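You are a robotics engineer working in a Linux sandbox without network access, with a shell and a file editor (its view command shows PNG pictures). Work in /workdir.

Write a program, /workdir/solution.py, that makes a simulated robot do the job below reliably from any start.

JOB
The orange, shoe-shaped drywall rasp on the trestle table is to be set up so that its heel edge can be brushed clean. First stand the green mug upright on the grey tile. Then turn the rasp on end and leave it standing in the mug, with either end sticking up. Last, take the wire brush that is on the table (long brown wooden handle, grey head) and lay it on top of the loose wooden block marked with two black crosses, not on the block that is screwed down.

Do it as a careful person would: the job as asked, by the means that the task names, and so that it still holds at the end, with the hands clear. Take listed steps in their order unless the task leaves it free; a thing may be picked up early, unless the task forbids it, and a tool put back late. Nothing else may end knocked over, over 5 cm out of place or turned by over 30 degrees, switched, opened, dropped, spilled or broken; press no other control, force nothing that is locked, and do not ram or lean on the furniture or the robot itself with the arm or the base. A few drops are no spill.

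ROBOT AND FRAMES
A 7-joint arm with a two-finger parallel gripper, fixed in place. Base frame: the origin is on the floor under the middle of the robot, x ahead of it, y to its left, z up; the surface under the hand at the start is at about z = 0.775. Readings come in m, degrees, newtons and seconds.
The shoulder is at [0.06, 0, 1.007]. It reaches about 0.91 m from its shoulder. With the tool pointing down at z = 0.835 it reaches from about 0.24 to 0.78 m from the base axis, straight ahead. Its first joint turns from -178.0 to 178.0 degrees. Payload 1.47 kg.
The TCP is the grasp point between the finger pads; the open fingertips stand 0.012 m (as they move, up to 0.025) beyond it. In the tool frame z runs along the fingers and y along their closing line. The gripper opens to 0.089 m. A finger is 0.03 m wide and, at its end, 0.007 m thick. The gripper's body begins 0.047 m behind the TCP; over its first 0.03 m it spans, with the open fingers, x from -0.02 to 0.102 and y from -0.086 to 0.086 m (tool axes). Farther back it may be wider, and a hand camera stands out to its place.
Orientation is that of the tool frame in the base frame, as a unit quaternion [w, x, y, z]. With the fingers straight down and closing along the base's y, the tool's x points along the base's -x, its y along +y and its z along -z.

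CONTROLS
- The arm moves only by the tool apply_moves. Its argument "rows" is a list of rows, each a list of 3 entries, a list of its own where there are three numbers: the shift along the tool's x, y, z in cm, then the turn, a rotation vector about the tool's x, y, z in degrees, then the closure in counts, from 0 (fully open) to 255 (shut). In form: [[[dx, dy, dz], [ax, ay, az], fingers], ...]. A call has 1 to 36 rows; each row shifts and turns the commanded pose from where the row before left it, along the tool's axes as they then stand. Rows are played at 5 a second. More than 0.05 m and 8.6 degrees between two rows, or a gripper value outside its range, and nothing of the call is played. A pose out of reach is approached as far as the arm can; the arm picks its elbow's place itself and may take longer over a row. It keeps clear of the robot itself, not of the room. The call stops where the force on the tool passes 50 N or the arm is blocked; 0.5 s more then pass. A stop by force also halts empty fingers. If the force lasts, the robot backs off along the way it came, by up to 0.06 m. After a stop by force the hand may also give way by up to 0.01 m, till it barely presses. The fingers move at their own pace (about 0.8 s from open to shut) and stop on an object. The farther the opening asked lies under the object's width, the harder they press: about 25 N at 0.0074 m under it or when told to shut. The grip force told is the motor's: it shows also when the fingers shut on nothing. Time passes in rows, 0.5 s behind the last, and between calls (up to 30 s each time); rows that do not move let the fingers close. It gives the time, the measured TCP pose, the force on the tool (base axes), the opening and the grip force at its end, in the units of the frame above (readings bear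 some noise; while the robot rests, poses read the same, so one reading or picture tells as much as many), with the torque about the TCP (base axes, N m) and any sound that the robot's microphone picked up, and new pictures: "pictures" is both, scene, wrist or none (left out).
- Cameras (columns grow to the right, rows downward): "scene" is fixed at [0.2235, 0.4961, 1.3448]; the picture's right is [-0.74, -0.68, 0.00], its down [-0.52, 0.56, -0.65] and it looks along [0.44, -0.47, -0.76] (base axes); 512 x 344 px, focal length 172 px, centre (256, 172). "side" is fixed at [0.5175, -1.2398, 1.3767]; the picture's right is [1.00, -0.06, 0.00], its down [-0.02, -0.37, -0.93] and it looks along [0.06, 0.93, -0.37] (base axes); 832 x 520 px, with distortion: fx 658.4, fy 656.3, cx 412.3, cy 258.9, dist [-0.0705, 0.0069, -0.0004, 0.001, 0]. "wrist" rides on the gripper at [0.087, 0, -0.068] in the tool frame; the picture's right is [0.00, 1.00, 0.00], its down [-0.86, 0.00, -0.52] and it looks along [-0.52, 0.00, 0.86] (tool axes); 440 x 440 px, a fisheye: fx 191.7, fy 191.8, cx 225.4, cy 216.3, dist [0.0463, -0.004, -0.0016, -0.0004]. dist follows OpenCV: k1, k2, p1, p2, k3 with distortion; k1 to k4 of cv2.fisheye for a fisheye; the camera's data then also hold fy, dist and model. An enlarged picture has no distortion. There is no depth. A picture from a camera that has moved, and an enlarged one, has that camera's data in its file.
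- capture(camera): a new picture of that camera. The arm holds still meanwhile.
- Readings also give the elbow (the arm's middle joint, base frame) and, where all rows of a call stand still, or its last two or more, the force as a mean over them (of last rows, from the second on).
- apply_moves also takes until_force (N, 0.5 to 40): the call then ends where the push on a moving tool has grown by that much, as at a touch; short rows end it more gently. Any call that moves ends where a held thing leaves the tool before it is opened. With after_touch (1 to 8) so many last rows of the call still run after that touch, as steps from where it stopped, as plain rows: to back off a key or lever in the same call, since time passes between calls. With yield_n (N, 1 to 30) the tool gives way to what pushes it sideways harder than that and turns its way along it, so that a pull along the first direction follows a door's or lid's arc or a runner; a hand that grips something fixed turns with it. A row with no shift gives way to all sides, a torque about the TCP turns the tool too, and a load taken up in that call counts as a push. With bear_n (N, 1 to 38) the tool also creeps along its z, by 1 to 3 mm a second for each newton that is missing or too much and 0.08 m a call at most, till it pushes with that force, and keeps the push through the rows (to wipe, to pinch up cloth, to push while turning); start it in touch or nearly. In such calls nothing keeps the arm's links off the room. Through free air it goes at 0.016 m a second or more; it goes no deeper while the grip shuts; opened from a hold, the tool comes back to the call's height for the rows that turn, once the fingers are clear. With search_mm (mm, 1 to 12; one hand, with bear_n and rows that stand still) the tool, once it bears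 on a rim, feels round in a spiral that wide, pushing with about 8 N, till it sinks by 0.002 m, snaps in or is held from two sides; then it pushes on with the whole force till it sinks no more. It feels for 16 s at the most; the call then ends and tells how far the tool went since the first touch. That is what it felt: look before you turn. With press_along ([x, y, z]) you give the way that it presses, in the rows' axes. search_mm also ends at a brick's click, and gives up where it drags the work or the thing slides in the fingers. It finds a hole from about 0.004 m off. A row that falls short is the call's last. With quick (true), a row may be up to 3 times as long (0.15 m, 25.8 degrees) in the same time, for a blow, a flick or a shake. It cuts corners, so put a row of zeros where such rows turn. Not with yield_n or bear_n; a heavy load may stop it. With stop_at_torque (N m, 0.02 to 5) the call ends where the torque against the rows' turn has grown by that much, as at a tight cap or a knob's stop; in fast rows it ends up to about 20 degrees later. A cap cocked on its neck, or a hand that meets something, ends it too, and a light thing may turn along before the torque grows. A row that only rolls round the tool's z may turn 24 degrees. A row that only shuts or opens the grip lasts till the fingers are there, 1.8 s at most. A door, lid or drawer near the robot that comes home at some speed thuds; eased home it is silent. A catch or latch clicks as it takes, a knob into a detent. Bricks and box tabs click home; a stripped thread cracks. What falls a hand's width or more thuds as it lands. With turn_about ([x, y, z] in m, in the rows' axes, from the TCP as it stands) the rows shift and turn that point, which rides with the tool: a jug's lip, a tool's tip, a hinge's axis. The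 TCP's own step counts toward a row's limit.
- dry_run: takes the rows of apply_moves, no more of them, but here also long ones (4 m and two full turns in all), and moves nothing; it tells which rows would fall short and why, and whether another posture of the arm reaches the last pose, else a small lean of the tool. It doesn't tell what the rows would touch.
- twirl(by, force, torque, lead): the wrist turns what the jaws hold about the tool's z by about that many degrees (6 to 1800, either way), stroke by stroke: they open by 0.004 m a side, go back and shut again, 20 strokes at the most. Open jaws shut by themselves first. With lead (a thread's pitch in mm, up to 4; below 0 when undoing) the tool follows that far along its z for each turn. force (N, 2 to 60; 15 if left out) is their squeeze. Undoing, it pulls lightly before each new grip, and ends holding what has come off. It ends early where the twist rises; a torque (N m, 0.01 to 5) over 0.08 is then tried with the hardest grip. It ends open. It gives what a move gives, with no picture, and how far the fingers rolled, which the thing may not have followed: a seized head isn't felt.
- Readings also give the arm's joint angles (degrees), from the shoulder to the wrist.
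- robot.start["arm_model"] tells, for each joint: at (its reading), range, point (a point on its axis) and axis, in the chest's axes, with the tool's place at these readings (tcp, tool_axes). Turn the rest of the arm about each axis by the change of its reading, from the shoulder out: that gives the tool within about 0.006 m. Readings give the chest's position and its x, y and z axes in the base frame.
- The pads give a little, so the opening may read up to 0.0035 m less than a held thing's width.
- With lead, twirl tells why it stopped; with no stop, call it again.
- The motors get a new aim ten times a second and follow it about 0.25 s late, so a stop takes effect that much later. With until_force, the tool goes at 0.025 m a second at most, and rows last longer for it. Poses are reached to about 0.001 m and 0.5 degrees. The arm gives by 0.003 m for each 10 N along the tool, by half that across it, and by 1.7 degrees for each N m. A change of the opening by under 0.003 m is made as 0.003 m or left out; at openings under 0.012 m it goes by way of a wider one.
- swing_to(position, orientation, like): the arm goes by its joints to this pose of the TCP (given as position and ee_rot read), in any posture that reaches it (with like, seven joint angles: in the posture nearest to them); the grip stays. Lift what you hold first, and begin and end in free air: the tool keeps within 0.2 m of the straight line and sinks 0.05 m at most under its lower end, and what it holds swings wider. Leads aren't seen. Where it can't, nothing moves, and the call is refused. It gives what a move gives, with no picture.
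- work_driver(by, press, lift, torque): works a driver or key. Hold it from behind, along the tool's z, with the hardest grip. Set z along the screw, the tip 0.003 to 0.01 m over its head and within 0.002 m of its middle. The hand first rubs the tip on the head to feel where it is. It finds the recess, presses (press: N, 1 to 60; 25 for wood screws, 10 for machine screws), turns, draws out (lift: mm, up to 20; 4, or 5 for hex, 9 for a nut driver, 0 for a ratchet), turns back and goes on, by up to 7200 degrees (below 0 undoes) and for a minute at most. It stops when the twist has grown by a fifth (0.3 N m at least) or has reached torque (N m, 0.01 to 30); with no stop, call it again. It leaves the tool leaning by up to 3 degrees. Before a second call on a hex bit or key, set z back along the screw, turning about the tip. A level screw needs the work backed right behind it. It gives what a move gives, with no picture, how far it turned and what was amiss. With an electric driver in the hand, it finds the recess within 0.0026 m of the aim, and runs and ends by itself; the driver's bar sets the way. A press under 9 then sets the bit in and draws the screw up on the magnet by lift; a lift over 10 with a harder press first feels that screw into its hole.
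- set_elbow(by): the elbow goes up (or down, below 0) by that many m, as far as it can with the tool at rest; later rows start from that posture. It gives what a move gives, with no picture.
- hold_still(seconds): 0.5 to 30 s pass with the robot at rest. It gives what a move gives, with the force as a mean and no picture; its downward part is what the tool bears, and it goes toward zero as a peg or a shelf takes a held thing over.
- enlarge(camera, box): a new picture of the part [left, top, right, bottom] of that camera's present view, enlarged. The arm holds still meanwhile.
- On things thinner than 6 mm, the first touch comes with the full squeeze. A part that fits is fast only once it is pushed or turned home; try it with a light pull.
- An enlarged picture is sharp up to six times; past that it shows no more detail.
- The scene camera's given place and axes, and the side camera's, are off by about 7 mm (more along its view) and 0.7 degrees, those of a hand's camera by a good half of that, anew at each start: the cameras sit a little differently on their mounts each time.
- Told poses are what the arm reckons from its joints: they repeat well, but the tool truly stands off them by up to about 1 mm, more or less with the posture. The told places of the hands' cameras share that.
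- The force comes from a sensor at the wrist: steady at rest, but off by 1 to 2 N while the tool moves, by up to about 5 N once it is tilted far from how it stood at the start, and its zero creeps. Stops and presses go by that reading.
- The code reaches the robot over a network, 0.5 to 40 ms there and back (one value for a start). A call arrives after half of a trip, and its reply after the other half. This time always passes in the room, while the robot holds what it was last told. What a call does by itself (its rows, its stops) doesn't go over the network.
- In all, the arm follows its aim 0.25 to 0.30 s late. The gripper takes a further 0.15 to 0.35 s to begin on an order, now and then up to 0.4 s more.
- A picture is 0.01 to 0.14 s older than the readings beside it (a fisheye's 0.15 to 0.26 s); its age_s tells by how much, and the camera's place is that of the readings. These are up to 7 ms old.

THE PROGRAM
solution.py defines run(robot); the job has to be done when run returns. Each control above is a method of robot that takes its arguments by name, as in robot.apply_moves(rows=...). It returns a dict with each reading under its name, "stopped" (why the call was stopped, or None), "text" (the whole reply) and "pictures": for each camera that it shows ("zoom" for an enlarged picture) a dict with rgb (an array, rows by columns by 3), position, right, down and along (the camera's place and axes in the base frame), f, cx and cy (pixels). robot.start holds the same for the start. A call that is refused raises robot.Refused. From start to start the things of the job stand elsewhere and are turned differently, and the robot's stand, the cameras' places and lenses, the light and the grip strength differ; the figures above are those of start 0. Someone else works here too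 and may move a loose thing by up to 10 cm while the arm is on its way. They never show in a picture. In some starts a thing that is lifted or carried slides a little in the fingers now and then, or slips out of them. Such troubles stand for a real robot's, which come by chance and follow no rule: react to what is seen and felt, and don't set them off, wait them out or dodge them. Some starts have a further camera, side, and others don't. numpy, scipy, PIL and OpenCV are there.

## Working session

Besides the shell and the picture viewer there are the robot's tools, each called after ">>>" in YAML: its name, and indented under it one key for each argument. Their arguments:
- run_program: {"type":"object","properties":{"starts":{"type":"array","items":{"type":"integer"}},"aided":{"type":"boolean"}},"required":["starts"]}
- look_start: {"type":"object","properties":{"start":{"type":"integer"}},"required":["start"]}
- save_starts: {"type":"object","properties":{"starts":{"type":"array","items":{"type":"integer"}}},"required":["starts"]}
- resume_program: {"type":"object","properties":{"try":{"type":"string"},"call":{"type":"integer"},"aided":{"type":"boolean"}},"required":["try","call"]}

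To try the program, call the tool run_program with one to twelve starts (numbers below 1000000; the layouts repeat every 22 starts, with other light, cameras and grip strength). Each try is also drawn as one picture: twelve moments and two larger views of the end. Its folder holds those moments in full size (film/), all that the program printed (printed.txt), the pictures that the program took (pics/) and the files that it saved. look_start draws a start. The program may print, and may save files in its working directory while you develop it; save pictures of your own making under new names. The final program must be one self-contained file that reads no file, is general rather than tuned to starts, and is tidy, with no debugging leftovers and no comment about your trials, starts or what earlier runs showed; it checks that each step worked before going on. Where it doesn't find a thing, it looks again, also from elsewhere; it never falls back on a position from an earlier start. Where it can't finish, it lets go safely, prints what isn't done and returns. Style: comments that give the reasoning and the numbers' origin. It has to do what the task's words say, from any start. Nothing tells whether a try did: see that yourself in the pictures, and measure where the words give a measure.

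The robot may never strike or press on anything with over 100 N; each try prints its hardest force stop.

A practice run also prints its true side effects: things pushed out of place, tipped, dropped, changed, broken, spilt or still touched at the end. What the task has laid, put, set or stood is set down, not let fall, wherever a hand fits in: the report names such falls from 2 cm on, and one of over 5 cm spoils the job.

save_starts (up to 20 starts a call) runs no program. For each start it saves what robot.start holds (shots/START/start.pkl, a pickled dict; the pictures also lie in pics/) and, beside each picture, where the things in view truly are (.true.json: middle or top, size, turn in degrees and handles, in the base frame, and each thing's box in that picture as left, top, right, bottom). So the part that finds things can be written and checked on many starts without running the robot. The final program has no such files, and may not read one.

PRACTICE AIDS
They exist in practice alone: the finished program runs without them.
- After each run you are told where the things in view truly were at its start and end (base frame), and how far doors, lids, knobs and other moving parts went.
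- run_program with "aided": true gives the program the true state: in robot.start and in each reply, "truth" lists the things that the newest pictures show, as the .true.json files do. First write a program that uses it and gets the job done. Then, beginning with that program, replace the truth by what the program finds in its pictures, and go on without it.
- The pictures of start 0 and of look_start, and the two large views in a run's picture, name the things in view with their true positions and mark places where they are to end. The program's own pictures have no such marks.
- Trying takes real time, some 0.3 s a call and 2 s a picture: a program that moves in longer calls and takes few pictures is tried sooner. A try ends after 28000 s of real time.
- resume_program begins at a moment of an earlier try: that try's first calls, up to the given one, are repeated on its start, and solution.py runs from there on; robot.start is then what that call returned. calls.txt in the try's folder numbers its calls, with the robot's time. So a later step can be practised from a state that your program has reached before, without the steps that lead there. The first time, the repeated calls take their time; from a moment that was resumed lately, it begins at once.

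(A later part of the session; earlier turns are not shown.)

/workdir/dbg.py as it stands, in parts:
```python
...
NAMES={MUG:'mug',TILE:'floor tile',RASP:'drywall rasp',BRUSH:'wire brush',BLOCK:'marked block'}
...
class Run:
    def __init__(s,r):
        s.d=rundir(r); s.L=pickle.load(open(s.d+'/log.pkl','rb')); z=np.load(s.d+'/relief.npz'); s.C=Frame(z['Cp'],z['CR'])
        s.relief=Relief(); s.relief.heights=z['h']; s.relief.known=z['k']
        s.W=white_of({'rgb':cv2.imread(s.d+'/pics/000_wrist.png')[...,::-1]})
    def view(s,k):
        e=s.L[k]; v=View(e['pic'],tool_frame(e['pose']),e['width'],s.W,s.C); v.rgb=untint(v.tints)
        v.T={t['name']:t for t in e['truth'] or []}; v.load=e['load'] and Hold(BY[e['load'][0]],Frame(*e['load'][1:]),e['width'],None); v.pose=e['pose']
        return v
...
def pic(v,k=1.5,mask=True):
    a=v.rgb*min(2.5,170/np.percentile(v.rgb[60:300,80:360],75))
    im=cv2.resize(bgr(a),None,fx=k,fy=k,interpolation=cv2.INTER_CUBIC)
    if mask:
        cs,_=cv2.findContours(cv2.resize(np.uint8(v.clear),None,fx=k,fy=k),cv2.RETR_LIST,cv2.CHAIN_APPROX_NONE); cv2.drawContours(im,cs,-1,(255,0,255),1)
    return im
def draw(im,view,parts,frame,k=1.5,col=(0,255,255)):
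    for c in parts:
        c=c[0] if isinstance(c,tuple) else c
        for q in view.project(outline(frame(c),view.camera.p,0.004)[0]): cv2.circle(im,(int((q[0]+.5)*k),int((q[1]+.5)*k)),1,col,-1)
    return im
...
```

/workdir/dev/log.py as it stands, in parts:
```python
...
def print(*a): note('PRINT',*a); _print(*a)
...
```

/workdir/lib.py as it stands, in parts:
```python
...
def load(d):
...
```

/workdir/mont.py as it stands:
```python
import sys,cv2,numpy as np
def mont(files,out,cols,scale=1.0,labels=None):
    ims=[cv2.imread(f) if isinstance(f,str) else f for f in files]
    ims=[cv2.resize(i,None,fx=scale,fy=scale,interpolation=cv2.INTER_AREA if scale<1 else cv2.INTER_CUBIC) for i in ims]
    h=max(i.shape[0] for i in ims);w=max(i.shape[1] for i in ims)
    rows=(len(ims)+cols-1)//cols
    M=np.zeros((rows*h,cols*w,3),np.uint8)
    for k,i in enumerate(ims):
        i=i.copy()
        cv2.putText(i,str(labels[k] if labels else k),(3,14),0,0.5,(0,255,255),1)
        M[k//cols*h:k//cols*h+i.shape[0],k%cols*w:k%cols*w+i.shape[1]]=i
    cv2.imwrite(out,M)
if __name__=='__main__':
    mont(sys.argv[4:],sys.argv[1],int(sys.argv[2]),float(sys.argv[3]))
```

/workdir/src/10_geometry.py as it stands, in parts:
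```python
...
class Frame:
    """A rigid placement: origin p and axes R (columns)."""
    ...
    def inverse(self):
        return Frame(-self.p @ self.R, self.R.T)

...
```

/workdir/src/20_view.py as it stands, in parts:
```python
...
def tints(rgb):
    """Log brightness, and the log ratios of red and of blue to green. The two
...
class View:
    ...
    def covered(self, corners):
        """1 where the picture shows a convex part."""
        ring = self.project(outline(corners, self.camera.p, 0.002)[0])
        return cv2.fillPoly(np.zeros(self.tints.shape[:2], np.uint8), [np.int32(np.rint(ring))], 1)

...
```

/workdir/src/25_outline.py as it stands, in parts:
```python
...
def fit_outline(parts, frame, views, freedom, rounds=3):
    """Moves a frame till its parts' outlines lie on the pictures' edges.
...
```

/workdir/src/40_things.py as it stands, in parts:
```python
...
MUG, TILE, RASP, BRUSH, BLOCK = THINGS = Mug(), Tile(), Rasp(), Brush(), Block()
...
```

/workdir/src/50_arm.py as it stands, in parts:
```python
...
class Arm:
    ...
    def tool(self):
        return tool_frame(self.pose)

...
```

View /workdir/v/a.png

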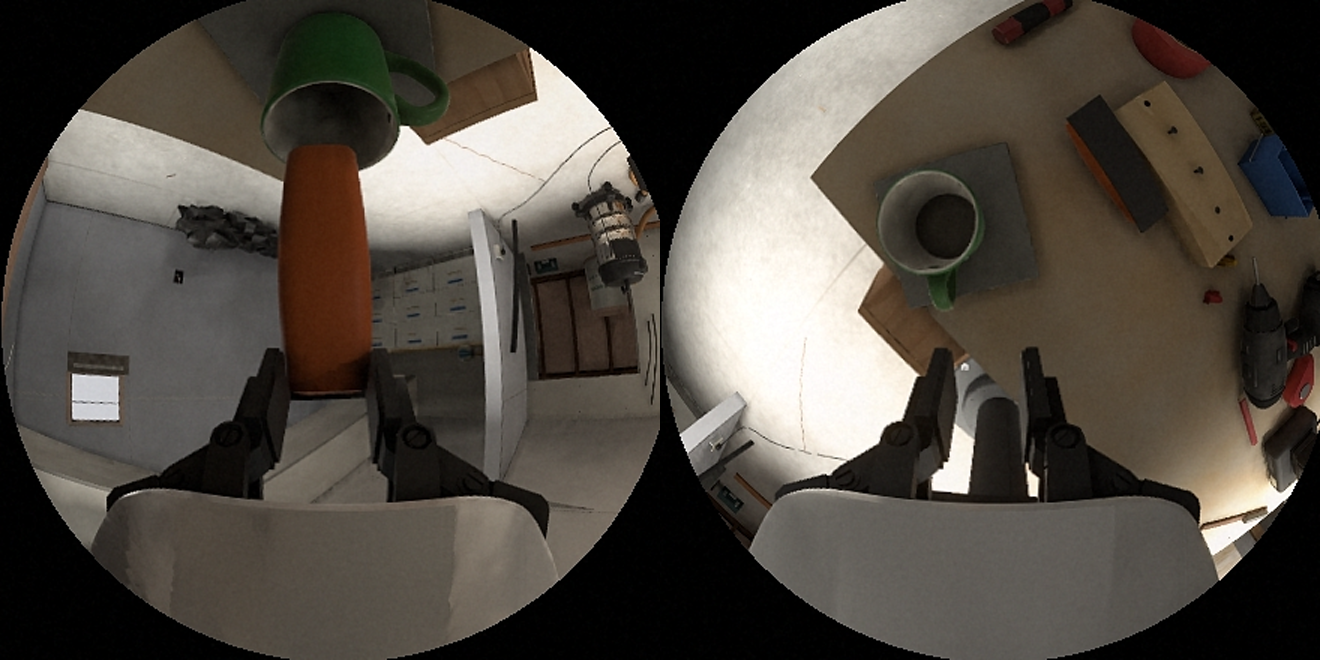

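```bash
cd /workdir && sed -i "s/s.relief.known=z\['k'\]/s.relief.ranges=np.where(z['k'],0.1,np.inf)/" dbg.py && cat > hold_set.py <<'EOF'
from dbg import *
def true_hold(v,th):
    """true frame in the tool: rotation about tool y to match the tilt, centre from truth"""
    t=v.T[NAMES[th]]; H=v.load.frame; best=None
    for a in np.arange(-40,40,0.25):
        R=Rotation.from_euler('y',a,degrees=True).as_matrix()@H.R
        tilt=np.degrees(np.arccos(np.clip((v.tool.R@R)[2,2],-1,1))); e=abs(tilt-t['tilt'])+0.001*abs(a)
        if best is None or e<best[0]: best=(e,R,a)
    c=v.tool.inverse()(np.array(t['centre'])); return Frame(c-best[1]@[0,0,t['size'][2]/2],best[1]),best[2]
def cases(th,runs):
    for d in sorted(sum([glob.glob(f'/workdir/runs/{r}_start*') for r in runs],[])):
        if not os.path.exists(d+'/log.pkl'): continue
        R=Run(d)
        for k,e in enumerate(R.L):
            if e['load'] and e['load'][0]==th.name and e['truth'] and any(t['name']==NAMES[th] for t in e['truth']):
                yield d.split('/')[-1],k,R.view(k)
if __name__=='__main__':
    out=[];lab=[]
    for r,k,v in cases(RASP,['010','013']):
        T,a=true_hold(v,RASP); H=v.load.frame; s=np.sign(H.R[0,0]); tip=[s*0.07,0,0.015]
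        print(r,k,'pivot',a,'tip d (rasp axes)',np.round((T(tip)-H(tip))@H.R*[s,1,1]*1000,1),'w',v.load.width,'lean',round(v.pose[4]),'pad at',np.round(H.inverse()([0,0,0.01])*1000))
        if abs(v.pose[4])>45 and len(out)<12:
            im=pic(v,2.2,False); draw(im,v,RASP.parts,v.tool*T,2.2); out.append(im[120:700,330:660]); lab.append(f'{r[4:]} {k}')
    mont(out,'v/a.png',6,0.8,lab)
EOF
python3 hold_set.py
```

```text
010_start1 40 pivot -7.0 tip d (rasp axes) [ -0.3   0.  -12.6] w 0.0387 lean -65 pad at [42. -0. 28.]
010_start1 50 pivot -1.0 tip d (rasp axes) [ 3.3 -0.6 -0.2] w 0.0384 lean -70 pad at [46. -0. 26.]
010_start10 41 pivot 0.25 tip d (rasp axes) [-0.7 -0.8  0.9] w 0.0382 lean -50 pad at [52. -0. 28.]
010_start2 41 pivot 0.0 tip d (rasp axes) [-2.1 -0.2  0.1] w 0.0389 lean -60 pad at [-47.   0.  29.]
010_start3 38 pivot 0.0 tip d (rasp axes) [-1.  -0.2  0.2] w 0.0389 lean -50 pad at [46.  0. 29.]
010_start4 39 pivot -0.25 tip d (rasp axes) [-0.7  0.5  0.4] w 0.0384 lean -75 pad at [51.  0. 25.]
010_start5 37 pivot -0.25 tip d (rasp axes) [-0.7 -0.7  1.6] w 0.0389 lean -45 pad at [46.  0. 28.]
010_start6 39 pivot -0.25 tip d (rasp axes) [-2.1 -0.6 -0.6] w 0.0384 lean -55 pad at [46.  0. 28.]
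010_start7 110 pivot 0.0 tip d (rasp axes) [-2.6  0.1 -0.1] w 0.0385 lean -60 pad at [-52.  -0.  28.]
010_start8 38 pivot -0.25 tip d (rasp axes) [-0.6  0.   1.1] w 0.0384 lean -60 pad at [-51.  -0.  28.]
010_start9 43 pivot 0.0 tip d (rasp axes) [-1.7 -0.9  0.2] w 0.0391 lean -60 pad at [42.  0. 29.]
013_start11 41 pivot 0.0 tip d (rasp axes) [-0.3  0.5  0.2] w 0.0388 lean -50 pad at [46. -0. 29.]
013_start12 51 pivot -0.25 tip d (rasp axes) [-0.8 -0.8  0. ] w 0.0387 lean -60 pad at [-46.   0.  28.]
013_start13 47 pivot -0.5 tip d (rasp axes) [-0.7  0.5 -0.4] w 0.0383 lean -60 pad at [46. -0. 28.]
013_start14 40 pivot 0.25 tip d (rasp axes) [-1.4  0.3 -0.5] w 0.0384 lean -50 pad at [51.  0. 28.]
013_start15 52 pivot -3.0 tip d (rasp axes) [-1.4 -0.2 -6.1] w 0.038 lean -50 pad at [51.  0. 29.]
013_start16 47 pivot -2.75 tip d (rasp axes) [-1.9 -0.6 -5.8] w 0.0385 lean -55 pad at [47. -0. 27.]
013_start16 51 pivot -2.25 tip d (rasp axes) [-2.  -0.4 -4. ] w 0.0385 lean -60 pad at [46.  0. 28.]
013_start17 49 pivot 0.0 tip d (rasp axes) [ 0.6  1.1 -3.8] w 0.0412 lean -50 pad at [-51.  -8.  18.]
013_start17 53 pivot 0.0 tip d (rasp axes) [ 0.1  1.6 -2. ] w 0.0432 lean -60 pad at [-46.  -7.  20.]
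013_start18 48 pivot 1.75 tip d (rasp axes) [13.4 -1.2 -2.6] w 0.036 lean -50 pad at [52. -0. 28.]
013_start19 40 pivot -3.25 tip d (rasp axes) [ 0.7 -0.6 -6. ] w 0.0385 lean -50 pad at [51. -0. 29.]
013_start19 47 pivot 0.25 tip d (rasp axes) [-0.4  0.3  0.7] w 0.0385 lean -55 pad at [51.  0. 28.]
013_start20 37 pivot -0.25 tip d (rasp axes) [ 0.3 -0.6  0.2] w 0.0384 lean -55 pad at [-52.   0.  28.]
013_start21 45 pivot -4.75 tip d (rasp axes) [-1.8  0.  -8.8] w 0.0385 lean -45 pad at [51. -0. 28.]
013_start21 49 pivot -0.5 tip d (rasp axes) [-1.4  0.2 -0.2] w 0.0385 lean -44 pad at [51. -0. 28.]
013_start22 43 pivot 0.75 tip d (rasp axes) [ 8.1 -0.5  5.7] w 0.0385 lean -55 pad at [-51.  -0.  28.]
```

View /workdir/v/a.png

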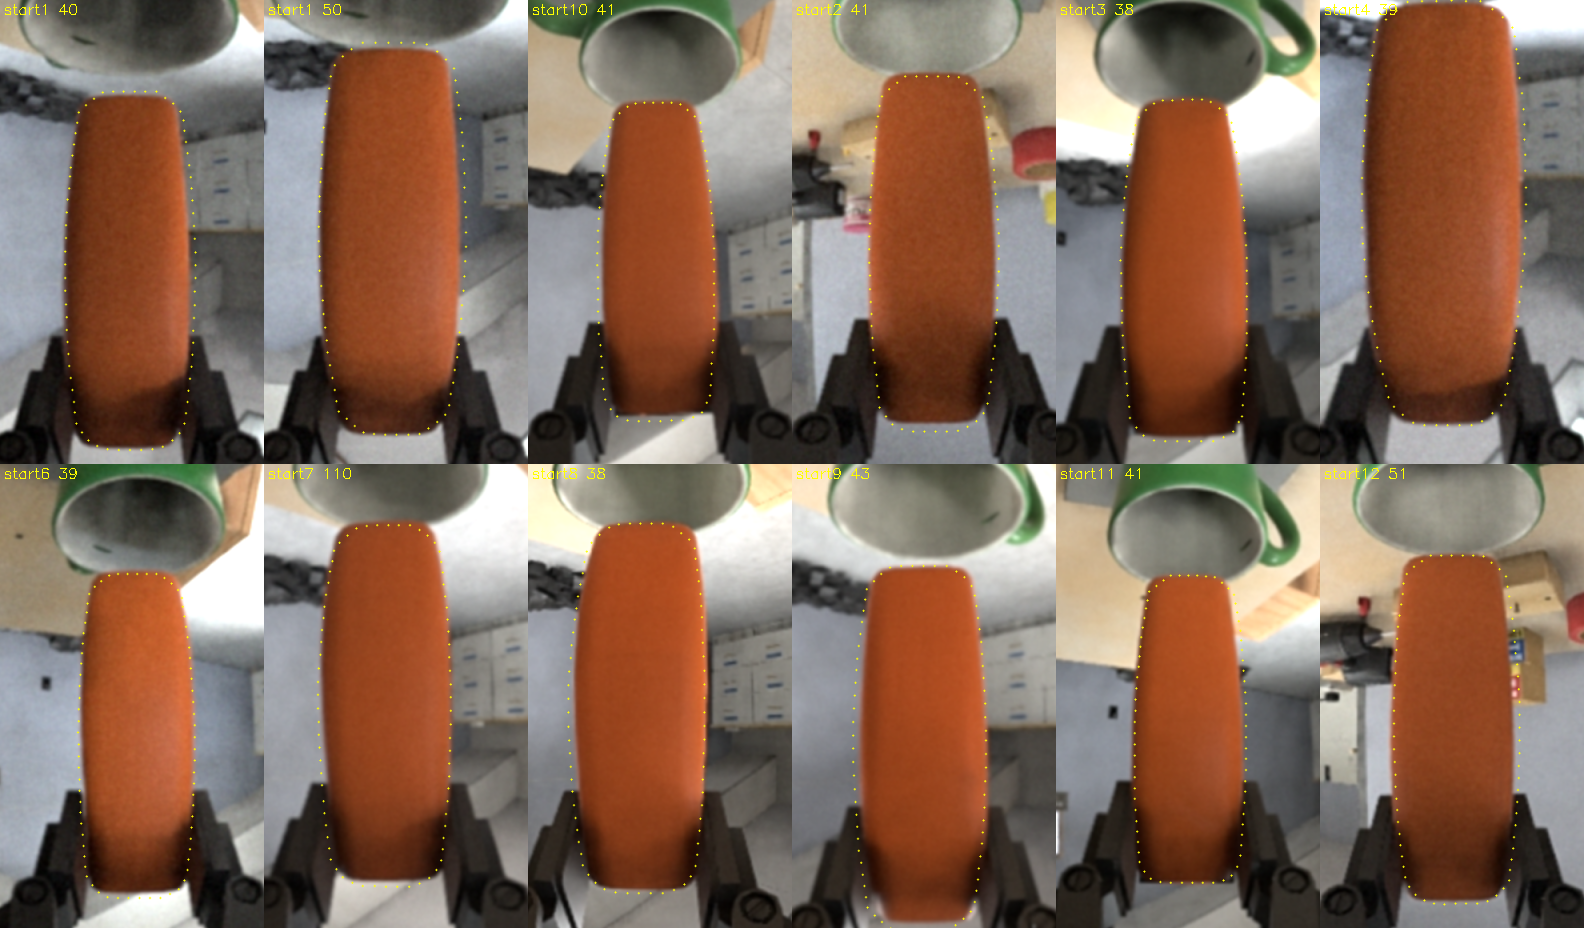

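```bash
cd /workdir && cat > t30.py <<'EOF'
from hold_set import *
C=list(cases(RASP,['010','013']))
def fit(v,mode,gain):
    F=v.tool*v.load.frame; pad=v.tool([0,0,0.010]); y=v.tool.R[:,1]
    parts=[(RASP.hump,np.array([0,1.5,-1.5])*gain)]
    fr=[np.r_[np.cross(y,F.p-pad),y]*0.15,np.r_[F.R[:,0]*0.015,0,0,0],np.r_[y*0.002,0,0,0]]
    if mode==4: fr.append(np.r_[np.cross(F.R[:,0],y)*0.004,0,0,0])
    G,s,seen=fit_outline(parts,F,[v],np.array(fr),5)
    return v.tool.inverse()*G,s
for mode,gain in ((3,1),(3,0.3),(4,0.3)):
    E=[]
    for r,k,v in C:
        if abs(v.pose[4])<40: continue
        T,a=true_hold(v,RASP); H=v.load.frame; s=np.sign(H.R[0,0]); tip=[s*0.07,0,0.015]
        G,sup=fit(v,mode,gain); e=(G(tip)-T(tip))@H.R*[s,1,1]*1000; E.append(e)
        if gain<1: print(r,k,'true',np.round((T(tip)-H(tip))@H.R*[s,1,1]*1000,1),'err',np.round(e,1),round(sup,2))
    print(mode,gain,np.mean(E,0).round(1),np.std(E,0).round(1))
EOF
python3 t30.py
```

```text
3 1 [ 1.8  0.7 -3.2] [1.3 1.8 2.4]
010_start1 40 true [ -0.3   0.  -12.6] err [ 0.2 -0.7 -7.5] 0.85
010_start1 50 true [ 3.3 -0.6 -0.2] err [ 0.  -0.5 -7. ] 0.82
010_start10 41 true [-0.7 -0.8  0.9] err [ 2.8  1.2 -3.9] 0.75
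010_start2 41 true [-2.1 -0.2  0.1] err [ 3.8  0.7 -5.9] 0.62
010_start3 38 true [-1.  -0.2  0.2] err [ 2.1  0.4 -4.6] 0.81
010_start4 39 true [-0.7  0.5  0.4] err [ 1.4 -0.3 -5.5] 0.62
010_start5 37 true [-0.7 -0.7  1.6] err [ 2.1  0.2 -3.5] 0.84
010_start6 39 true [-2.1 -0.6 -0.6] err [ 2.8  0.6 -3.7] 0.86
010_start7 110 true [-2.6  0.1 -0.1] err [ 3.1 -0.5 -2.9] 0.82
010_start8 38 true [-0.6  0.   1.1] err [ 1.  -1.5 -1.1] 0.89
010_start9 43 true [-1.7 -0.9  0.2] err [  3.7   1.2 -11.4] 0.82
013_start11 41 true [-0.3  0.5  0.2] err [ 0.4 -1.  -2. ] 0.76
013_start12 51 true [-0.8 -0.8  0. ] err [ 1.6  1.6 -4.4] 0.67
013_start13 47 true [-0.7  0.5 -0.4] err [ 1.8  0.  -2.8] 0.87
013_start14 40 true [-1.4  0.3 -0.5] err [ 2.8 -0.1 -2. ] 0.81
013_start15 52 true [-1.4 -0.2 -6.1] err [ 1.5  0.2 -3. ] 0.84
013_start16 47 true [-1.9 -0.6 -5.8] err [ 3.   1.4 -2.4] 0.83
013_start16 51 true [-2.  -0.4 -4. ] err [ 3.1  1.1 -3.2] 0.86
013_start17 49 true [ 0.6  1.1 -3.8] err [1.4 4.9 2.4] 0.4
013_start17 53 true [ 0.1  1.6 -2. ] err [0.7 8.5 0.5] 0.36
013_start18 48 true [13.4 -1.2 -2.6] err [ 3.1  0.3 -3.1] 0.57
013_start19 40 true [ 0.7 -0.6 -6. ] err [ 0.9 -0.2 -5. ] 0.78
013_start19 47 true [-0.4  0.3  0.7] err [ 1.9 -0.1 -5.2] 0.81
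013_start20 37 true [ 0.3 -0.6  0.2] err [ 2.1  1.5 -3.6] 0.83
013_start21 45 true [-1.8  0.  -8.8] err [ 1.6  0.1 -1.8] 0.91
013_start21 49 true [-1.4  0.2 -0.2] err [ 1.4  0.1 -0.3] 0.86
013_start22 43 true [ 8.1 -0.5  5.7] err [-2.3  0.8 -1.1] 0.82
3 0.3 [ 1.8  0.7 -3.5] [1.3 1.9 2.6]
010_start1 40 true [ -0.3   0.  -12.6] err [-0.6 -0.5 -4.1] 0.73
010_start1 50 true [ 3.3 -0.6 -0.2] err [  1.2  -0.6 -10. ] 0.82
010_start10 41 true [-0.7 -0.8  0.9] err [ 1.9  1.2 -1.6] 0.74
010_start2 41 true [-2.1 -0.2  0.1] err [ 3.7  0.6 -5.5] 0.66
010_start3 38 true [-1.  -0.2  0.2] err [ 1.3  0.2 -2.5] 0.88
010_start4 39 true [-0.7  0.5  0.4] err [ 2.7 -0.3 -8.7] 0.73
010_start5 37 true [-0.7 -0.7  1.6] err [ 1.2  0.2 -1.4] 0.86
010_start6 39 true [-2.1 -0.6 -0.6] err [ 1.5  0.5 -0.6] 0.86
010_start7 110 true [-2.6  0.1 -0.1] err [ 1.6 -0.5  0.5] 0.83
010_start8 38 true [-0.6  0.   1.1] err [ 0.8 -1.5 -0.2] 0.91
010_start9 43 true [-1.7 -0.9  0.2] err [ 2.5  1.2 -7.4] 0.85
013_start11 41 true [-0.3  0.5  0.2] err [-0.2 -1.  -0.3] 0.75
013_start12 51 true [-0.8 -0.8  0. ] err [ 1.1  1.7 -2.6] 0.62
013_start13 47 true [-0.7  0.5 -0.4] err [ 0.9  0.2 -0.5] 0.89
013_start14 40 true [-1.4  0.3 -0.5] err [ 2.2 -0.  -0.2] 0.81
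013_start15 52 true [-1.4 -0.2 -6.1] err [ 1.1  0.2 -0.5] 0.86
013_start16 47 true [-1.9 -0.6 -5.8] err [1.6 1.3 1.7] 0.84
013_start16 51 true [-2.  -0.4 -4. ] err [1.1 1.1 2. ] 0.84
013_start17 49 true [ 0.6  1.1 -3.8] err [-1.  15.3  2.3] 0.42
013_start17 53 true [ 0.1  1.6 -2. ] err [-1.3  0.7  0.9] 0.35
013_start18 48 true [13.4 -1.2 -2.6] err [ 3.4  0.2 -2.2] 0.65
013_start19 40 true [ 0.7 -0.6 -6. ] err [ 0.6 -0.1 -2.8] 0.79
013_start19 47 true [-0.4  0.3  0.7] err [ 0.6 -0.2 -2.9] 0.86
013_start20 37 true [ 0.3 -0.6  0.2] err [0.3 1.5 0.6] 0.86
013_start21 45 true [-1.8  0.  -8.8] err [1.5 0.1 0.5] 0.92
013_start21 49 true [-1.4  0.2 -0.2] err [ 1.2 -0.   0.7] 0.87
013_start22 43 true [ 8.1 -0.5  5.7] err [-3.9  0.8  2.1] 0.83
4 0.3 [ 1.   0.8 -1.6] [1.5 2.9 3.2]
```

```bash
cd /workdir && cat > t31.py <<'EOF'
from hold_set import *
def fit(v,H,mode,gain,yaw=False):
    F=v.tool*H; pad=v.tool([0,0,0.010]); y=v.tool.R[:,1]
    parts=[(RASP.hump,np.array([0,1.5,-1.5])*gain)]
    fr=[np.r_[np.cross(y,F.p-pad),y]*0.15,np.r_[F.R[:,0]*0.015,0,0,0],np.r_[y*0.003,0,0,0]]
    if mode==4: fr.append(np.r_[np.cross(F.R[:,0],y)*0.004,0,0,0])
    if yaw: fr.append(np.r_[0,0,0,np.cross(F.R[:,0],y)*0.02])
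    G,s,seen=fit_outline(parts,F,[v],np.array(fr),5)
    return v.tool.inverse()*G,s
C=[]
for d in sorted(glob.glob('runs/01[03]_start*')):
    R=Run(d)
    for k,e in enumerate(R.L):
        if e['load'] and e['load'][0]=='rasp' and abs(e['pose'][4])>40 and not R.L[k-1]['load']: C.append((d[5:],k,R.view(k),R.view(k-1)))
for mode,gain in ((3,1),(3,0.3),(4,0.3)):
    E=[]
    for r,k,v,v0 in C:
        T,a=true_hold(v,RASP); H=v.load.frame; s=np.sign(H.R[0,0]); tip=[s*0.07,0,0.015]
        G,sup=fit(v,H,mode,gain); G0,sup0=fit(v0,H,mode,gain,True); N=G*G0.inverse()*H
        e=(N(tip)-T(tip))@H.R*[s,1,1]*1000
        if sup>0.5: E.append(e)
        if gain<1 and mode==3: print(r,k,'true',np.round((T(tip)-H(tip))@H.R*[s,1,1]*1000,1),'err',np.round(e,1),round(sup,2),round(sup0,2))
    print(mode,gain,np.mean(E,0).round(1),np.std(E,0).round(1))
EOF
python3 t31.py
```

```text
3 1 [ 1.1  0.8 -2.8] [1.4 2.3 2.2]
010_start1 40 true [ -0.3   0.  -12.6] err [-0.   0.7 -3.7] 0.85 0.2
010_start1 50 true [ 3.3 -0.6 -0.2] err [-0.5 -0.2 -5.1] 0.82 0.16
010_start10 41 true [-0.7 -0.8  0.9] err [ 1.5  2.9 -3.8] 0.76 0.65
010_start2 41 true [-2.1 -0.2  0.1] err [ 2.7  0.4 -2. ] 0.62 0.77
010_start3 38 true [-1.  -0.2  0.2] err [ 0.5 -0.5 -1.7] 0.77 0.45
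010_start4 39 true [-0.7  0.5  0.4] err [ 1.  -0.1 -5.5] 0.66 0.13
010_start5 37 true [-0.7 -0.7  1.6] err [ 1.3  1.2 -3.5] 0.84 0.78
010_start6 39 true [-2.1 -0.6 -0.6] err [ 2.1  0.7 -2.7] 0.86 0.39
010_start7 110 true [-2.6  0.1 -0.1] err [ 3.4 -1.5 -3.5] 0.83 0.54
010_start8 38 true [-0.6  0.   1.1] err [ 1.2 -1.  -3.1] 0.89 0.65
010_start9 43 true [-1.7 -0.9  0.2] err [ 2.9  2.2 -7.7] 0.83 0.65
013_start11 41 true [-0.3  0.5  0.2] err [-0.6 -0.4 -0.6] 0.75 0.63
013_start12 51 true [-0.8 -0.8  0. ] err [ 1.7  1.7 -3.4] 0.68 0.75
013_start13 47 true [-0.7  0.5 -0.4] err [ 1.  -0.4 -0.6] 0.86 0.54
013_start14 40 true [-1.4  0.3 -0.5] err [ 1.1 -1.4 -1.9] 0.74 0.31
013_start15 52 true [-1.4 -0.2 -6.1] err [ 0.6 -0.7 -2.9] 0.84 0.48
013_start16 47 true [-1.9 -0.6 -5.8] err [ 2.3  1.  -1.4] 0.83 0.65
013_start16 51 true [-2.  -0.4 -4. ] err [ 3.   2.  -1.8] 0.86 0.56
013_start17 49 true [ 0.6  1.1 -3.8] err [-0.1 -0.6  1.9] 0.41 0.4
013_start17 53 true [ 0.1  1.6 -2. ] err [-0.8  3.1  0.9] 0.35 0.4
013_start18 48 true [13.4 -1.2 -2.6] err [ 1.8  0.3 -3.1] 0.57 0.42
013_start19 40 true [ 0.7 -0.6 -6. ] err [-0.3 -0.8 -4.7] 0.79 0.6
013_start19 47 true [-0.4  0.3  0.7] err [ 1.4 -0.1 -5.3] 0.8 0.59
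013_start20 37 true [ 0.3 -0.6  0.2] err [ 0.6  2.  -1.5] 0.83 0.63
013_start21 45 true [-1.8  0.  -8.8] err [ 1.2 -0.6 -1.7] 0.9 0.63
013_start21 49 true [-1.4  0.2 -0.2] err [ 1.  -0.3 -0.3] 0.86 0.66
013_start22 43 true [ 8.1 -0.5  5.7] err [-1.5  1.4 -6.2] 0.82 0.26
3 0.3 [ 1.2  0.3 -3.1] [1.2 1.2 1.8]Traceback (most recent call last):
  File "/workdir/t31.py", line 19, in <module>
    G,sup=fit(v,H,mode,gain); G0,sup0=fit(v0,H,mode,gain,True); N=G*G0.inverse()*H
                                      ~~~^^^^^^^^^^^^^^^^^^^^^
  File "/workdir/t31.py", line 8, in fit
    G,s,seen=fit_outline(parts,F,[v],np.array(fr),5)
             ~~~~~~~~~~~^^^^^^^^^^^^^^^^^^^^^^^^^^^^
  File "/workdir/src/25_outline.py", line 47, in fit_outline
    best = View.pick(soft, np.dstack([where, rows])).mean(1).argmax()
           ~~~~~~~~~^^^^^^^^^^^^^^^^^^^^^^^^^^^^^^^^
  File "/workdir/src/20_view.py", line 141, in pick
    return cv2.remap(image, np.ascontiguousarray(pixels, np.float32), None, cv2.INTER_LINEAR)
           ~~~~~~~~~^^^^^^^^^^^^^^^^^^^^^^^^^^^^^^^^^^^^^^^^^^^^^^^^^^^^^^^^^^^^^^^^^^^^^^^^^
cv2.error: OpenCV(4.12.0) /io/opencv/modules/imgproc/src/imgwarp.cpp:1713: error: (-215:Assertion failed) dst.cols < SHRT_MAX && dst.rows < SHRT_MAX && src.cols < SHRT_MAX && src.rows < SHRT_MAX in function 'remap'
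```

```bash
cd /workdir && for s in 12 17 16 19 21 14; do echo == $s; grep -E 'inhand|grip|PRINT|carry|spot' runs/013_start$s/notes.txt | grep -B3 -A2 -E 'slipped|closed to|stopped on' | cut -c1-175; done
```

```text
== 12
[c111 v40] inhand apply_moves t=171.1 d(tool)=[-2.0, 1.0, -1.0] tilt 0 vs 0 foot 0.809 w 0.0387 F [-0.1, -0.3, -0.6] T [-0.01, 0.08, 0.02]
[c112 v40] carry rasp [0.0396, 0.0339, 0.0336, 0.0468, 0.066, 0.0562, 0.0571, 0.0565, 0.0656, 0.0849, 0.114, 0.1294, 0.129, 0.1297, 0.1304, 0.124]
[c113 v40] inhand apply_moves t=173.8 d(tool)=[-10.0, -6.0, 93.0] tilt 0 vs 26 foot 0.775 w 0.0275 F [0.1, -0.4, 0.6] T [0.06, 0.02, 0.0]
[c113 v40] PRINT Trying again: the rasp slipped out of the fingers.
[c115 v41] spot rasp F([541.5, 560.5, 775.0] rv[0.0, 0.0, 26.2]) 1.0000 ERR [-0.5, 0.5] 0.2 tilt 0
[c123 v45] spot rasp F([542.5, 561.5, 775.0] rv[0.0, 0.0, 25.4]) 1.0000 ERR [0.5, 1.5] -0.6 tilt 0
== 17
[c113 v41] inhand apply_moves t=175.4 d(tool)=[-1.0, 1.0, -0.0] tilt 0 vs 0 foot 0.810 w 0.0384 F [0.3, 0.3, -1.9] T [-0.05, 0.07, 0.0]
[c114 v41] carry rasp [0.035, 0.0682, 0.0922, 0.0824, 0.0754, 0.0757, 0.0846, 0.0932, 0.1153, 0.13, 0.129, 0.1295, 0.1306, 0.124]
[c115 v41] inhand apply_moves t=177.9 d(tool)=[2.0, 93.0, 111.0] tilt 93 vs 20 foot 0.773 w 0.0276 F [-0.1, 0.2, -0.1] T [-0.03, -0.01, -0.01]
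[c115 v41] PRINT Trying again: the rasp slipped out of the fingers.
[c117 v42] spot rasp F([554.7, 435.7, 797.5] rv[-84.7, -45.5, 43.1]) 1.0000 ERR [18.7, -10.3] -1.5 tilt 93
[c125 v46] spot rasp F([551.5, 440.4, 797.5] rv[-84.2, -46.8, 44.4]) 0.7571 ERR [15.5, -5.6] 0.1 tilt 93
== 16
[c191 v69] inhand apply_moves t=341.5 d(tool)=[2.0, 0.0, 2.0] tilt 0 vs 0 foot 0.809 w 0.022 F [-0.9, 0.2, -2.0] T [0.01, -0.18, -0.03]
[c192 v69] carry brush [0.0364, 0.0573, 0.1073, 0.1404, 0.1406, 0.1407, 0.1408, 0.1409, 0.141, 0.141, 0.137, 0.087, 0.088]
[c193 v69] inhand apply_moves t=343.3 d(tool)=[-60.0, -16.0, 40.0] tilt 0 vs 0 foot 0.775 w 0.0076 F [-0.8, 0.5, -1.3] T [-0.04, -0.19, -0.05]
[c193 v69] PRINT Trying again: the brush slipped out of the fingers.
[c195 v70] spot marked block F([617.4, -628.4, 775.0] rv[0.0, 0.0, 145.1]) 0.8716 ERR [2.4, 0.6] 0.1 tilt 0
[c197 v71] spot brush F([131.1, -487.4, 775.0] rv[-0.0, -0.0, -170.9]) 0.8817 ERR [0.1, -0.4] 0.1 tilt 0
== 19
[c127 v43] inhand apply_moves t=214.9 d(tool)=[-0.0, 1.0, -0.0] tilt 0 vs 0 foot 0.810 w 0.0385 F [-0.1, -1.2, -0.2] T [0.28, 0.11, 0.07]
[c128 v43] carry rasp [0.0762, 0.0729, 0.0803, 0.0795, 0.0707, 0.065, 0.0484, 0.0608, 0.1062, 0.1292, 0.1294, 0.1306, 0.124]
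[c129 v43] inhand apply_moves t=216.6 d(tool)=[-42.0, -26.0, 69.0] tilt 0 vs 7 foot 0.775 w 0.0276 F [-0.2, -1.4, 0.6] T [0.21, 0.03, 0.06]
[c129 v43] PRINT Trying again: the rasp slipped out of the fingers.
[c131 v44] spot rasp F([868.2, -38.4, 775.0] rv[0.0, 0.0, 130.1]) 1.0000 ERR [0.2, 0.6] 0.1 tilt 0
[c135 v45] spot rasp F([869.9, -39.4, 775.0] rv[0.0, 0.0, 129.9]) 1.0000 ERR [1.9, -0.4] -0.1 tilt 0
--
[c186 v65] inhand apply_moves t=329.7 d(tool)=[1.0, -1.0, 1.0] tilt 0 vs 0 foot 0.810 w 0.022 F [0.4, -1.4, 0.3] T [0.27, 0.17, 0.07]
[c187 v65] carry brush [0.0346, 0.0402, 0.057, 0.0609, 0.063, 0.063, 0.0683, 0.0739, 0.0796, 0.0852, 0.088]
[c188 v65] inhand apply_moves t=331.7 d(tool)=[-65.0, -0.0, 8.0] tilt 2 vs 0 foot 0.775 w 0.0073 F [0.0, -1.4, 1.2] T [0.25, 0.11, 0.11]
[c188 v65] PRINT Trying again: the brush slipped out of the fingers.
[c190 v66] spot marked block F([617.4, -626.9, 775.0] rv[0.0, 0.0, 145.4]) 0.8745 ERR [2.4, 2.1] 0.4 tilt 0
[c192 v67] spot brush F([377.1, -341.7, 799.0] rv[155.7, -85.2, 6.8]) 0.8519 ERR [-0.9, 5.3] -0.4 tilt 2
--
[c204 v72] spot brush F([378.0, -344.0, 799.0] rv[155.7, -85.2, 6.8]) 0.8744 ERR [-0.0, 3.0] -0.4 tilt 2
[c206 v73] spot brush F([378.5, -345.3, 799.0] rv[155.9, -84.8, 6.8]) 0.8504 ERR [0.5, 1.7] -0.1 tilt 2
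[c207 v73] grip 0.0220 {'stopped': 'stopped in row 3: the held thing left the tool; the commanded pose is now the measured one', 't': 370.9, 'wrist_force': [-0.3, -1.1, 3.3], 
[c209 v73] PRINT Trying again: the fingers closed to 0.009 m on the brush.
[c211 v74] spot marked block F([616.8, -627.3, 775.0] rv[0.0, 0.0, 145.4]) 0.8805 ERR [1.8, 1.7] 0.4 tilt 0
[c213 v75] spot brush F([374.8, -348.7, 799.0] rv[156.6, -83.6, 6.8]) 0.8639 ERR [1.8, 2.3] -0.2 tilt 2
--
[c219 v77] spot brush F([374.8, -349.7, 799.0] rv[156.9, -83.0, 6.9]) 0.8462 ERR [1.8, 1.3] 0.3 tilt 2
[c220 v77] grip 0.0220 {'stopped': None, 't': 399.5, 'wrist_force': [-0.4, -1.6, 1.5], 'torque': [0.26, 0.05, 0.11], 'width': 0.022, 'finger_force': 28.2, 'joint angles': [45.
[c221 v77] inhand apply_moves t=400.7 d(tool)=[-19.0, -31.0, 23.0] tilt 97 vs 175 foot 0.773 w 0.0077 F [-0.3, -1.2, 1.0] T [0.22, 0.05, 0.09]
[c221 v77] PRINT Trying again: the brush slipped out of the fingers.
[c225 v78] spot marked block F([617.1, -626.6, 775.0] rv[0.0, 0.0, 145.1]) 0.8660 ERR [2.1, 2.4] 0.1 tilt 0
[c227 v79] spot brush F([398.5, -347.0, 787.0] rv[-90.7, 33.0, -30.3]) 0.7771 ERR [-5.5, -11.0] -0.0 tilt 97
== 21
[c186 v67] inhand apply_moves t=338.2 d(tool)=[-1.0, 0.0, -1.0] tilt 0 vs 0 foot 0.809 w 0.022 F [0.1, 0.1, -0.6] T [0.03, -0.05, 0.0]
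[c187 v67] carry brush [0.049, 0.049, 0.045, 0.0879, 0.1379, 0.141, 0.141, 0.141, 0.141, 0.141, 0.112]
[c188 v67] inhand apply_moves t=339.8 d(tool)=[-16.0, 51.0, 51.0] tilt 0 vs 0 foot 0.775 w 0.0072 F [0.2, -0.2, 0.3] T [0.02, 0.01, -0.03]
[c188 v67] PRINT Trying again: the brush slipped out of the fingers.
[c192 v68] spot marked block F([590.0, -675.7, 775.0] rv[0.0, 0.0, 130.1]) 0.8802 ERR [1.0, -1.7] -0.9 tilt 0
[c194 v69] spot brush F([66.7, -540.3, 775.0] rv[-0.0, -0.0, -142.7]) 0.9408 ERR [0.7, -2.3] -0.7 tilt 0
== 14
[c155 v58] inhand apply_moves t=264.4 d(tool)=[1.0, -0.0, 0.0] tilt 0 vs 0 foot 0.811 w 0.022 F [0.2, 0.9, -0.6] T [-0.08, 0.01, 0.07]
[c160 v58] carry brush [0.0355, 0.0403, 0.045, 0.087, 0.137, 0.141, 0.141, 0.137, 0.087, 0.0785, 0.0832, 0.105]
[c161 v58] inhand apply_moves t=272.1 d(tool)=[0.0, -0.0, 0.0] tilt 0 vs 0 foot 0.852 w 0.022 F [-0.2, -0.3, -2.2] T [-0.07, -0.12, 0.06]
[c161 v58] PRINT Trying again: the arm stopped on its way: out of reach.
[c161 v58] carry brush [0.0779, 0.083, 0.1329, 0.141, 0.141, 0.137, 0.088, 0.0486, 0.0444, 0.0402]
[c162 v58] inhand apply_moves t=278.1 d(tool)=[1.0, -1.0, 0.0] tilt 0 vs 0 foot 0.815 w 0.022 F [0.3, 0.9, -0.3] T [-0.06, -0.01, 0.07]
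```

```bash
cd /workdir && cat > t32.py <<'EOF'
from hold_set import *
C=[c for c in cases(RASP,['010','013']) if abs(c[2].pose[4])>40]
def fit(v,mode,gain,kind):
    F=v.tool*v.load.frame; pad=v.tool([0,0,0.010]); y=v.tool.R[:,1]
    w=copy.copy(v); rgb=v.rgb.astype(np.float32)
    if kind=='lin': o=rgb[...,0]-rgb[...,1]
    elif kind=='lin2': o=(rgb[...,0]**2.2-rgb[...,1]**2.2)
    elif kind=='red': o=v.tints[...,1]
    elif kind=='ratio': o=(rgb[...,0]-rgb[...,1])/(rgb[...,0]+10)
    m=v.covered(F(RASP.hump))>0
    w.tints=np.dstack([o/np.median(o[m])]*3)
    parts=[(RASP.hump,np.array([1,0,0])*gain)]
    fr=[np.r_[np.cross(y,F.p-pad),y]*0.15,np.r_[F.R[:,0]*0.015,0,0,0],np.r_[y*0.002,0,0,0]]
    if mode==4: fr.append(np.r_[np.cross(F.R[:,0],y)*0.004,0,0,0])
    G,s,seen=fit_outline(parts,F,[w],np.array(fr),5)
    return v.tool.inverse()*G,s
for kind in ('lin','lin2','red','ratio'):
  for mode,gain in ((3,1),(3,3),(4,1)):
    E=[]
    for r,k,v in C:
        if 'start17' in r: continue
        T,a=true_hold(v,RASP); H=v.load.frame; s=np.sign(H.R[0,0]); tip=[s*0.07,0,0.015]
        G,sup=fit(v,mode,gain,kind); e=(G(tip)-T(tip))@H.R*[s,1,1]*1000; E.append(np.r_[e,sup])
    print(kind,mode,gain,np.mean(E,0).round(1),np.std(E,0).round(1),np.round(np.array(E)[:,2]).astype(int).tolist())
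EOF
python3 t32.py
```

```text
lin 3 1 [ 1.3  0.1 -2.1  0.9] [1.4 0.8 3.  0.1] [-4, -4, -2, -3, -3, -2, -1, -1, -1, 0, -7, 0, -2, -1, -1, -1, -1, -1, -14, -2, -3, -2, 1, 1, 0]
lin 3 3 [ 1.2  0.2 -1.   1. ] [1.4 0.8 1.6 0. ] [-2, -2, -2, -2, -3, -1, -2, 1, 0, 1, -6, 0, -1, 0, -1, -1, 0, 0, -3, -2, -3, -1, 1, 2, 0]
lin 4 1 [0.7 0.1 0.1 0.9] [1.5 0.8 2.2 0. ] [-1, -5, -1, -4, -1, -2, 0, 1, 1, 1, -3, 1, -1, 1, 1, 1, 3, 3, -1, 0, -1, 2, 2, 2, 3]
lin2 3 1 [ 2.7  0.2 -2.7  0.8] [5.  0.8 7.1 0.1] [0, -2, -2, -1, 0, 0, 0, 2, 3, 2, -5, -24, 0, 3, -16, -21, 0, 0, -2, -10, -1, 0, 2, 3, 2]
lin2 3 3 [ 2.6  0.4 -2.   0.9] [5.1 0.8 7.5 0. ] [1, 0, -1, 0, 1, 3, 2, 2, 3, 3, -3, -23, 3, 3, -15, -19, -1, 1, -3, -17, 0, 1, 3, 3, 2]
lin2 4 1 [ 1.5  0.2 -0.4  0.8] [5.1 0.8 7.4 0.1] [0, -3, -1, 0, 1, -1, 2, 6, 7, 7, -2, -23, 0, 8, -14, -19, 5, 3, -1, 0, 3, 3, 2, 5, 3]
red 3 1 [ 1.6  0.2 -2.4  1. ] [1.4 0.8 2.1 0. ] [-6, -6, -3, -4, -4, -3, -2, -2, -1, 0, -9, -1, -3, -1, -1, -1, -1, -2, -3, -2, -4, -2, -1, 1, 0]
red 3 3 [ 1.7  0.2 -2.   1. ] [1.5 0.8 1.9 0. ] [-4, -3, -3, -4, -4, -2, -2, -1, -1, 1, -7, -1, -3, -1, -1, -2, 0, 0, -4, -2, -4, -2, -1, 1, 0]
red 4 1 [ 1.   0.2 -0.8  1. ] [1.5 0.8 2.7 0. ] [-3, -7, -1, -4, -2, -7, 0, 1, 1, 0, -5, 0, -2, 0, 1, 0, 2, 3, -2, 0, -2, 1, 1, 1, 3]
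ratio 3 1 [ 1.5  0.2 -1.4  1. ] [1.4 0.8 1.9 0. ] [-4, -4, -2, -3, -3, -2, -1, 0, 0, 1, -7, 0, -2, 0, 0, -1, 0, 0, -2, -1, -3, -2, 0, 1, 1]
ratio 3 3 [ 1.5  0.2 -1.   1. ] [1.5 0.8 1.7 0. ] [-3, -1, -2, -3, -3, -1, -2, 0, 0, 2, -6, 0, -1, 0, 0, -1, 0, 0, -3, -1, -2, -2, 0, 2, 2]
ratio 4 1 [ 0.9  0.2 -0.1  1. ] [1.5 0.8 2.1 0. ] [-1, -5, 0, -4, -3, -3, -1, 0, 0, 1, -3, 0, -2, 1, 1, 0, 2, 2, -1, 1, -1, 2, 4, 2, 3]/workdir/t32.py:7: RuntimeWarning: invalid value encountered in power
  elif kind=='lin2': o=(rgb[...,0]**2.2-rgb[...,1]**2.2)
```

```bash
cd /workdir && for f in runs/01[03]_start*/notes.txt; do grep -A1 'hold rasp' $f | grep 'spot mug' | sed -E 's/.*\) //' | cut -c1-40; done | paste - - - ; echo; for f in runs/01[03]_start*/notes.txt; do grep -A2 'hold mug' $f | grep 'spot tile' | sed -E 's/.*\) //' | cut -c1-40; done | paste - - -; echo;  for f in runs/01[03]_start*/notes.txt; do grep -A2 'hold brush' $f | grep 'spot mark' | sed -E 's/.*\) //' | cut -c1-46; done | paste - - -; cat t27.py
```

```text
0.2086 ERR [84.4, 69.1] -54.0 tilt 0	0.2658 ERR [78.9, 18.8] -54.0 tilt 0	1.0000 ERR [-2.7, -0.4] 1.9 tilt 0
1.0000 ERR [-0.9, 0.9] 0.1 tilt 0	1.0000 ERR [0.4, 0.1] -2.7 tilt 0	0.0000 ERR [89.0, 77.0] 29.0 tilt 0
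1.0000 ERR [-1.1, 0.3] -3.0 tilt 0	1.0000 ERR [-1.8, -1.5] -2.3 tilt 0	1.0000 ERR [-0.1, -1.7] -1.9 tilt 0
1.0000 ERR [-2.1, -1.3] 3.0 tilt 0	1.0000 ERR [-1.4, 0.2] -0.0 tilt 0	1.0000 ERR [1.7, -0.8] -1.1 tilt 0
1.0000 ERR [-1.3, -2.0] -6.0 tilt 0	1.0000 ERR [-0.0, 1.0] -5.6 tilt 0	1.0000 ERR [0.4, -2.3] -4.2 tilt 0
1.0000 ERR [0.6, 0.5] -0.8 tilt 0	1.0000 ERR [-3.4, -1.6] 3.2 tilt 0	1.0000 ERR [-3.7, -1.3] 3.2 tilt 0
1.0000 ERR [0.6, 0.2] 2.8 tilt 0	1.0000 ERR [1.6, 0.6] -2.2 tilt 0	1.0000 ERR [0.5, -0.8] -0.9 tilt 0
1.0000 ERR [1.4, 0.6] -1.0 tilt 0	1.0000 ERR [1.4, 0.2] -1.0 tilt 0	1.0000 ERR [-1.5, -0.6] 2.0 tilt 0
1.0000 ERR [0.1, -0.1] -1.0 tilt 0	1.0000 ERR [1.1, -1.4] -1.0 tilt 0	1.0000 ERR [0.2, 1.5] -0.8 tilt 0

1.0000 ERR [1.7, 1.2] -0.3 tilt 0	1.0000 ERR [2.6, 1.6] 0.4 tilt 0	1.0000 ERR [1.4, 0.6] -0.3 tilt 0
0.5490 ERR [1.4, 0.4] -0.2 tilt 0	1.0000 outline ERR [1.4, 0.4] -0.2 tilt 	0.9459 ERR [2.0, -0.8] -0.4 tilt 0
0.6935 ERR [-1.3, 0.6] 0.1 tilt 0	1.0000 outline ERR [-1.3, 0.6] 0.1 tilt 	0.9848 ERR [1.3, -1.2] 0.0 tilt 0
1.0000 ERR [1.9, 0.6] 0.0 tilt 0	0.7344 ERR [0.6, 0.7] -0.4 tilt 0	1.0000 ERR [0.8, 1.3] 0.0 tilt 0
1.0000 ERR [1.1, -0.8] 0.1 tilt 0	1.0000 ERR [0.7, 1.9] 0.5 tilt 0	0.7193 ERR [0.1, -0.5] 0.1 tilt 0
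1.0000 outline ERR [0.1, -0.5] 0.1 tilt 	1.0000 ERR [3.2, -0.1] -0.1 tilt 0	1.0000 ERR [2.3, 0.3] -0.1 tilt 0
0.9268 ERR [1.8, 0.3] -0.4 tilt 0	0.8529 ERR [1.4, 1.2] -0.7 tilt 0	1.0000 ERR [2.4, 1.0] 0.3 tilt 0
1.0000 ERR [1.1, 0.7] -0.4 tilt 0	1.0000 ERR [0.6, 0.3] -0.4 tilt 0	0.7255 ERR [1.9, -1.7] -0.7 tilt 0
0.9909 outline ERR [1.9, -1.7] -0.7 tilt	1.0000 ERR [1.0, 2.3] 0.8 tilt 0	

0.0000 ERR [2.9, 0.9] 0.9 tilt 0	0.8600 outline ERR [2.9, 0.9] 0.9 tilt 0	0.1157 ERR [-25.8, -126.8] 85.4 tilt 0
0.8197 outline ERR [3.9, 1.8] -2.3 tilt 0	0.0000 ERR [2.0, 0.5] -0.1 tilt 0	0.8226 outline ERR [2.0, 0.5] -0.1 tilt 0
0.0000 ERR [-0.5, -1.7] 0.9 tilt 0	0.6897 outline ERR [-0.5, -1.7] 0.9 tilt 0	0.1297 ERR [11.6, -115.6] -46.8 tilt 0
0.5902 outline ERR [-1.3, -3.7] 1.2 tilt 0	0.0000 ERR [0.8, 2.6] -0.7 tilt 0	0.9016 outline ERR [0.8, 2.6] -0.7 tilt 0
0.0000 ERR [0.4, -0.6] 1.1 tilt 0	0.8269 outline ERR [0.4, -0.6] 1.1 tilt 0	0.1849 ERR [31.8, -45.8] -87.7 tilt 0
0.9780 outline ERR [1.1, 0.9] -0.8 tilt 0	0.0910 ERR [84.6, -92.9] -78.9 tilt 0	0.8261 outline ERR [1.7, 0.5] 2.9 tilt 0
0.0000 ERR [2.3, 0.5] 0.4 tilt 0	0.9275 outline ERR [2.3, 0.5] 0.6 tilt 0	0.0000 ERR [1.5, -0.9] -0.3 tilt 0
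0.9273 outline ERR [1.5, -0.6] -0.6 tilt 0	0.0000 ERR [2.3, 4.0] -0.9 tilt 0	0.9608 outline ERR [2.3, 4.0] -0.9 tilt 0
0.0000 ERR [4.9, -5.3] -0.9 tilt 0	0.7324 outline ERR [4.6, -5.0] -0.9 tilt 0	0.0000 ERR [4.5, -1.8] 1.5 tilt 0
0.7647 outline ERR [4.5, -1.8] 1.5 tilt 0	0.0000 ERR [3.2, 0.6] 0.9 tilt 0	0.7551 outline ERR [3.6, 0.4] 0.6 tilt 0
0.0000 ERR [2.1, 1.0] -0.8 tilt 0	0.8276 outline ERR [2.1, 1.0] -0.8 tilt 0	0.0903 ERR [106.4, -54.7] 34.6 tilt 0
0.9254 outline ERR [1.5, 3.3] -1.2 tilt 0	0.0000 ERR [2.1, 1.4] 0.1 tilt 0	0.9375 outline ERR [2.1, 1.4] 0.2 tilt 0
0.0723 ERR [56.3, -103.7] 86.5 tilt 0	0.7432 outline ERR [-0.7, 1.4] -0.9 tilt 0	0.0828 ERR [3.3, -114.7] -42.4 tilt 0
0.9048 outline ERR [0.5, -2.2] -1.9 tilt 0	0.0000 ERR [3.7, 2.2] 2.0 tilt 0	0.8778 outline ERR [-2.3, 1.8] -0.5 tilt 0
from dbg import *
res={}
for r in sys.argv[1:]:
    R=Run(r); n=next(k for k in range(9,40) if R.L[k]['pic']['position'][2]<1.1); T={}
    for e in R.L[:n]: T.update({t['name']:t for t in e['truth']})
    for k in range(n):
        v=R.view(k); v.T=T
        for th in THINGS:
            F=tf(v,th); b=0
            for G in th.guesses(v,Grid.around(v.camera.p,0.3,0.003),th.rests[0]):
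                G,s=th.settle(G,v); q=s*th.likeness(G,v)
                if apart(G,F,th)<0.02: b=max(b,q)
                else: res.setdefault((th.name,'false'),[]).append((round(q,2),r[-2:],k,round(float(radius(G.p-F.p)),2)))
            if radius(v.camera.p-F.p)<0.2: res.setdefault((th.name,'true'),[]).append(round(b,2))
for th in THINGS: print(th.name,'true',np.sort(res[th.name,'true'])[:8],'med',np.median(res[th.name,'true']),'false',[(float(a),*b) for a,*b in sorted(res[th.name,'false'])[::-1][:4]])
```

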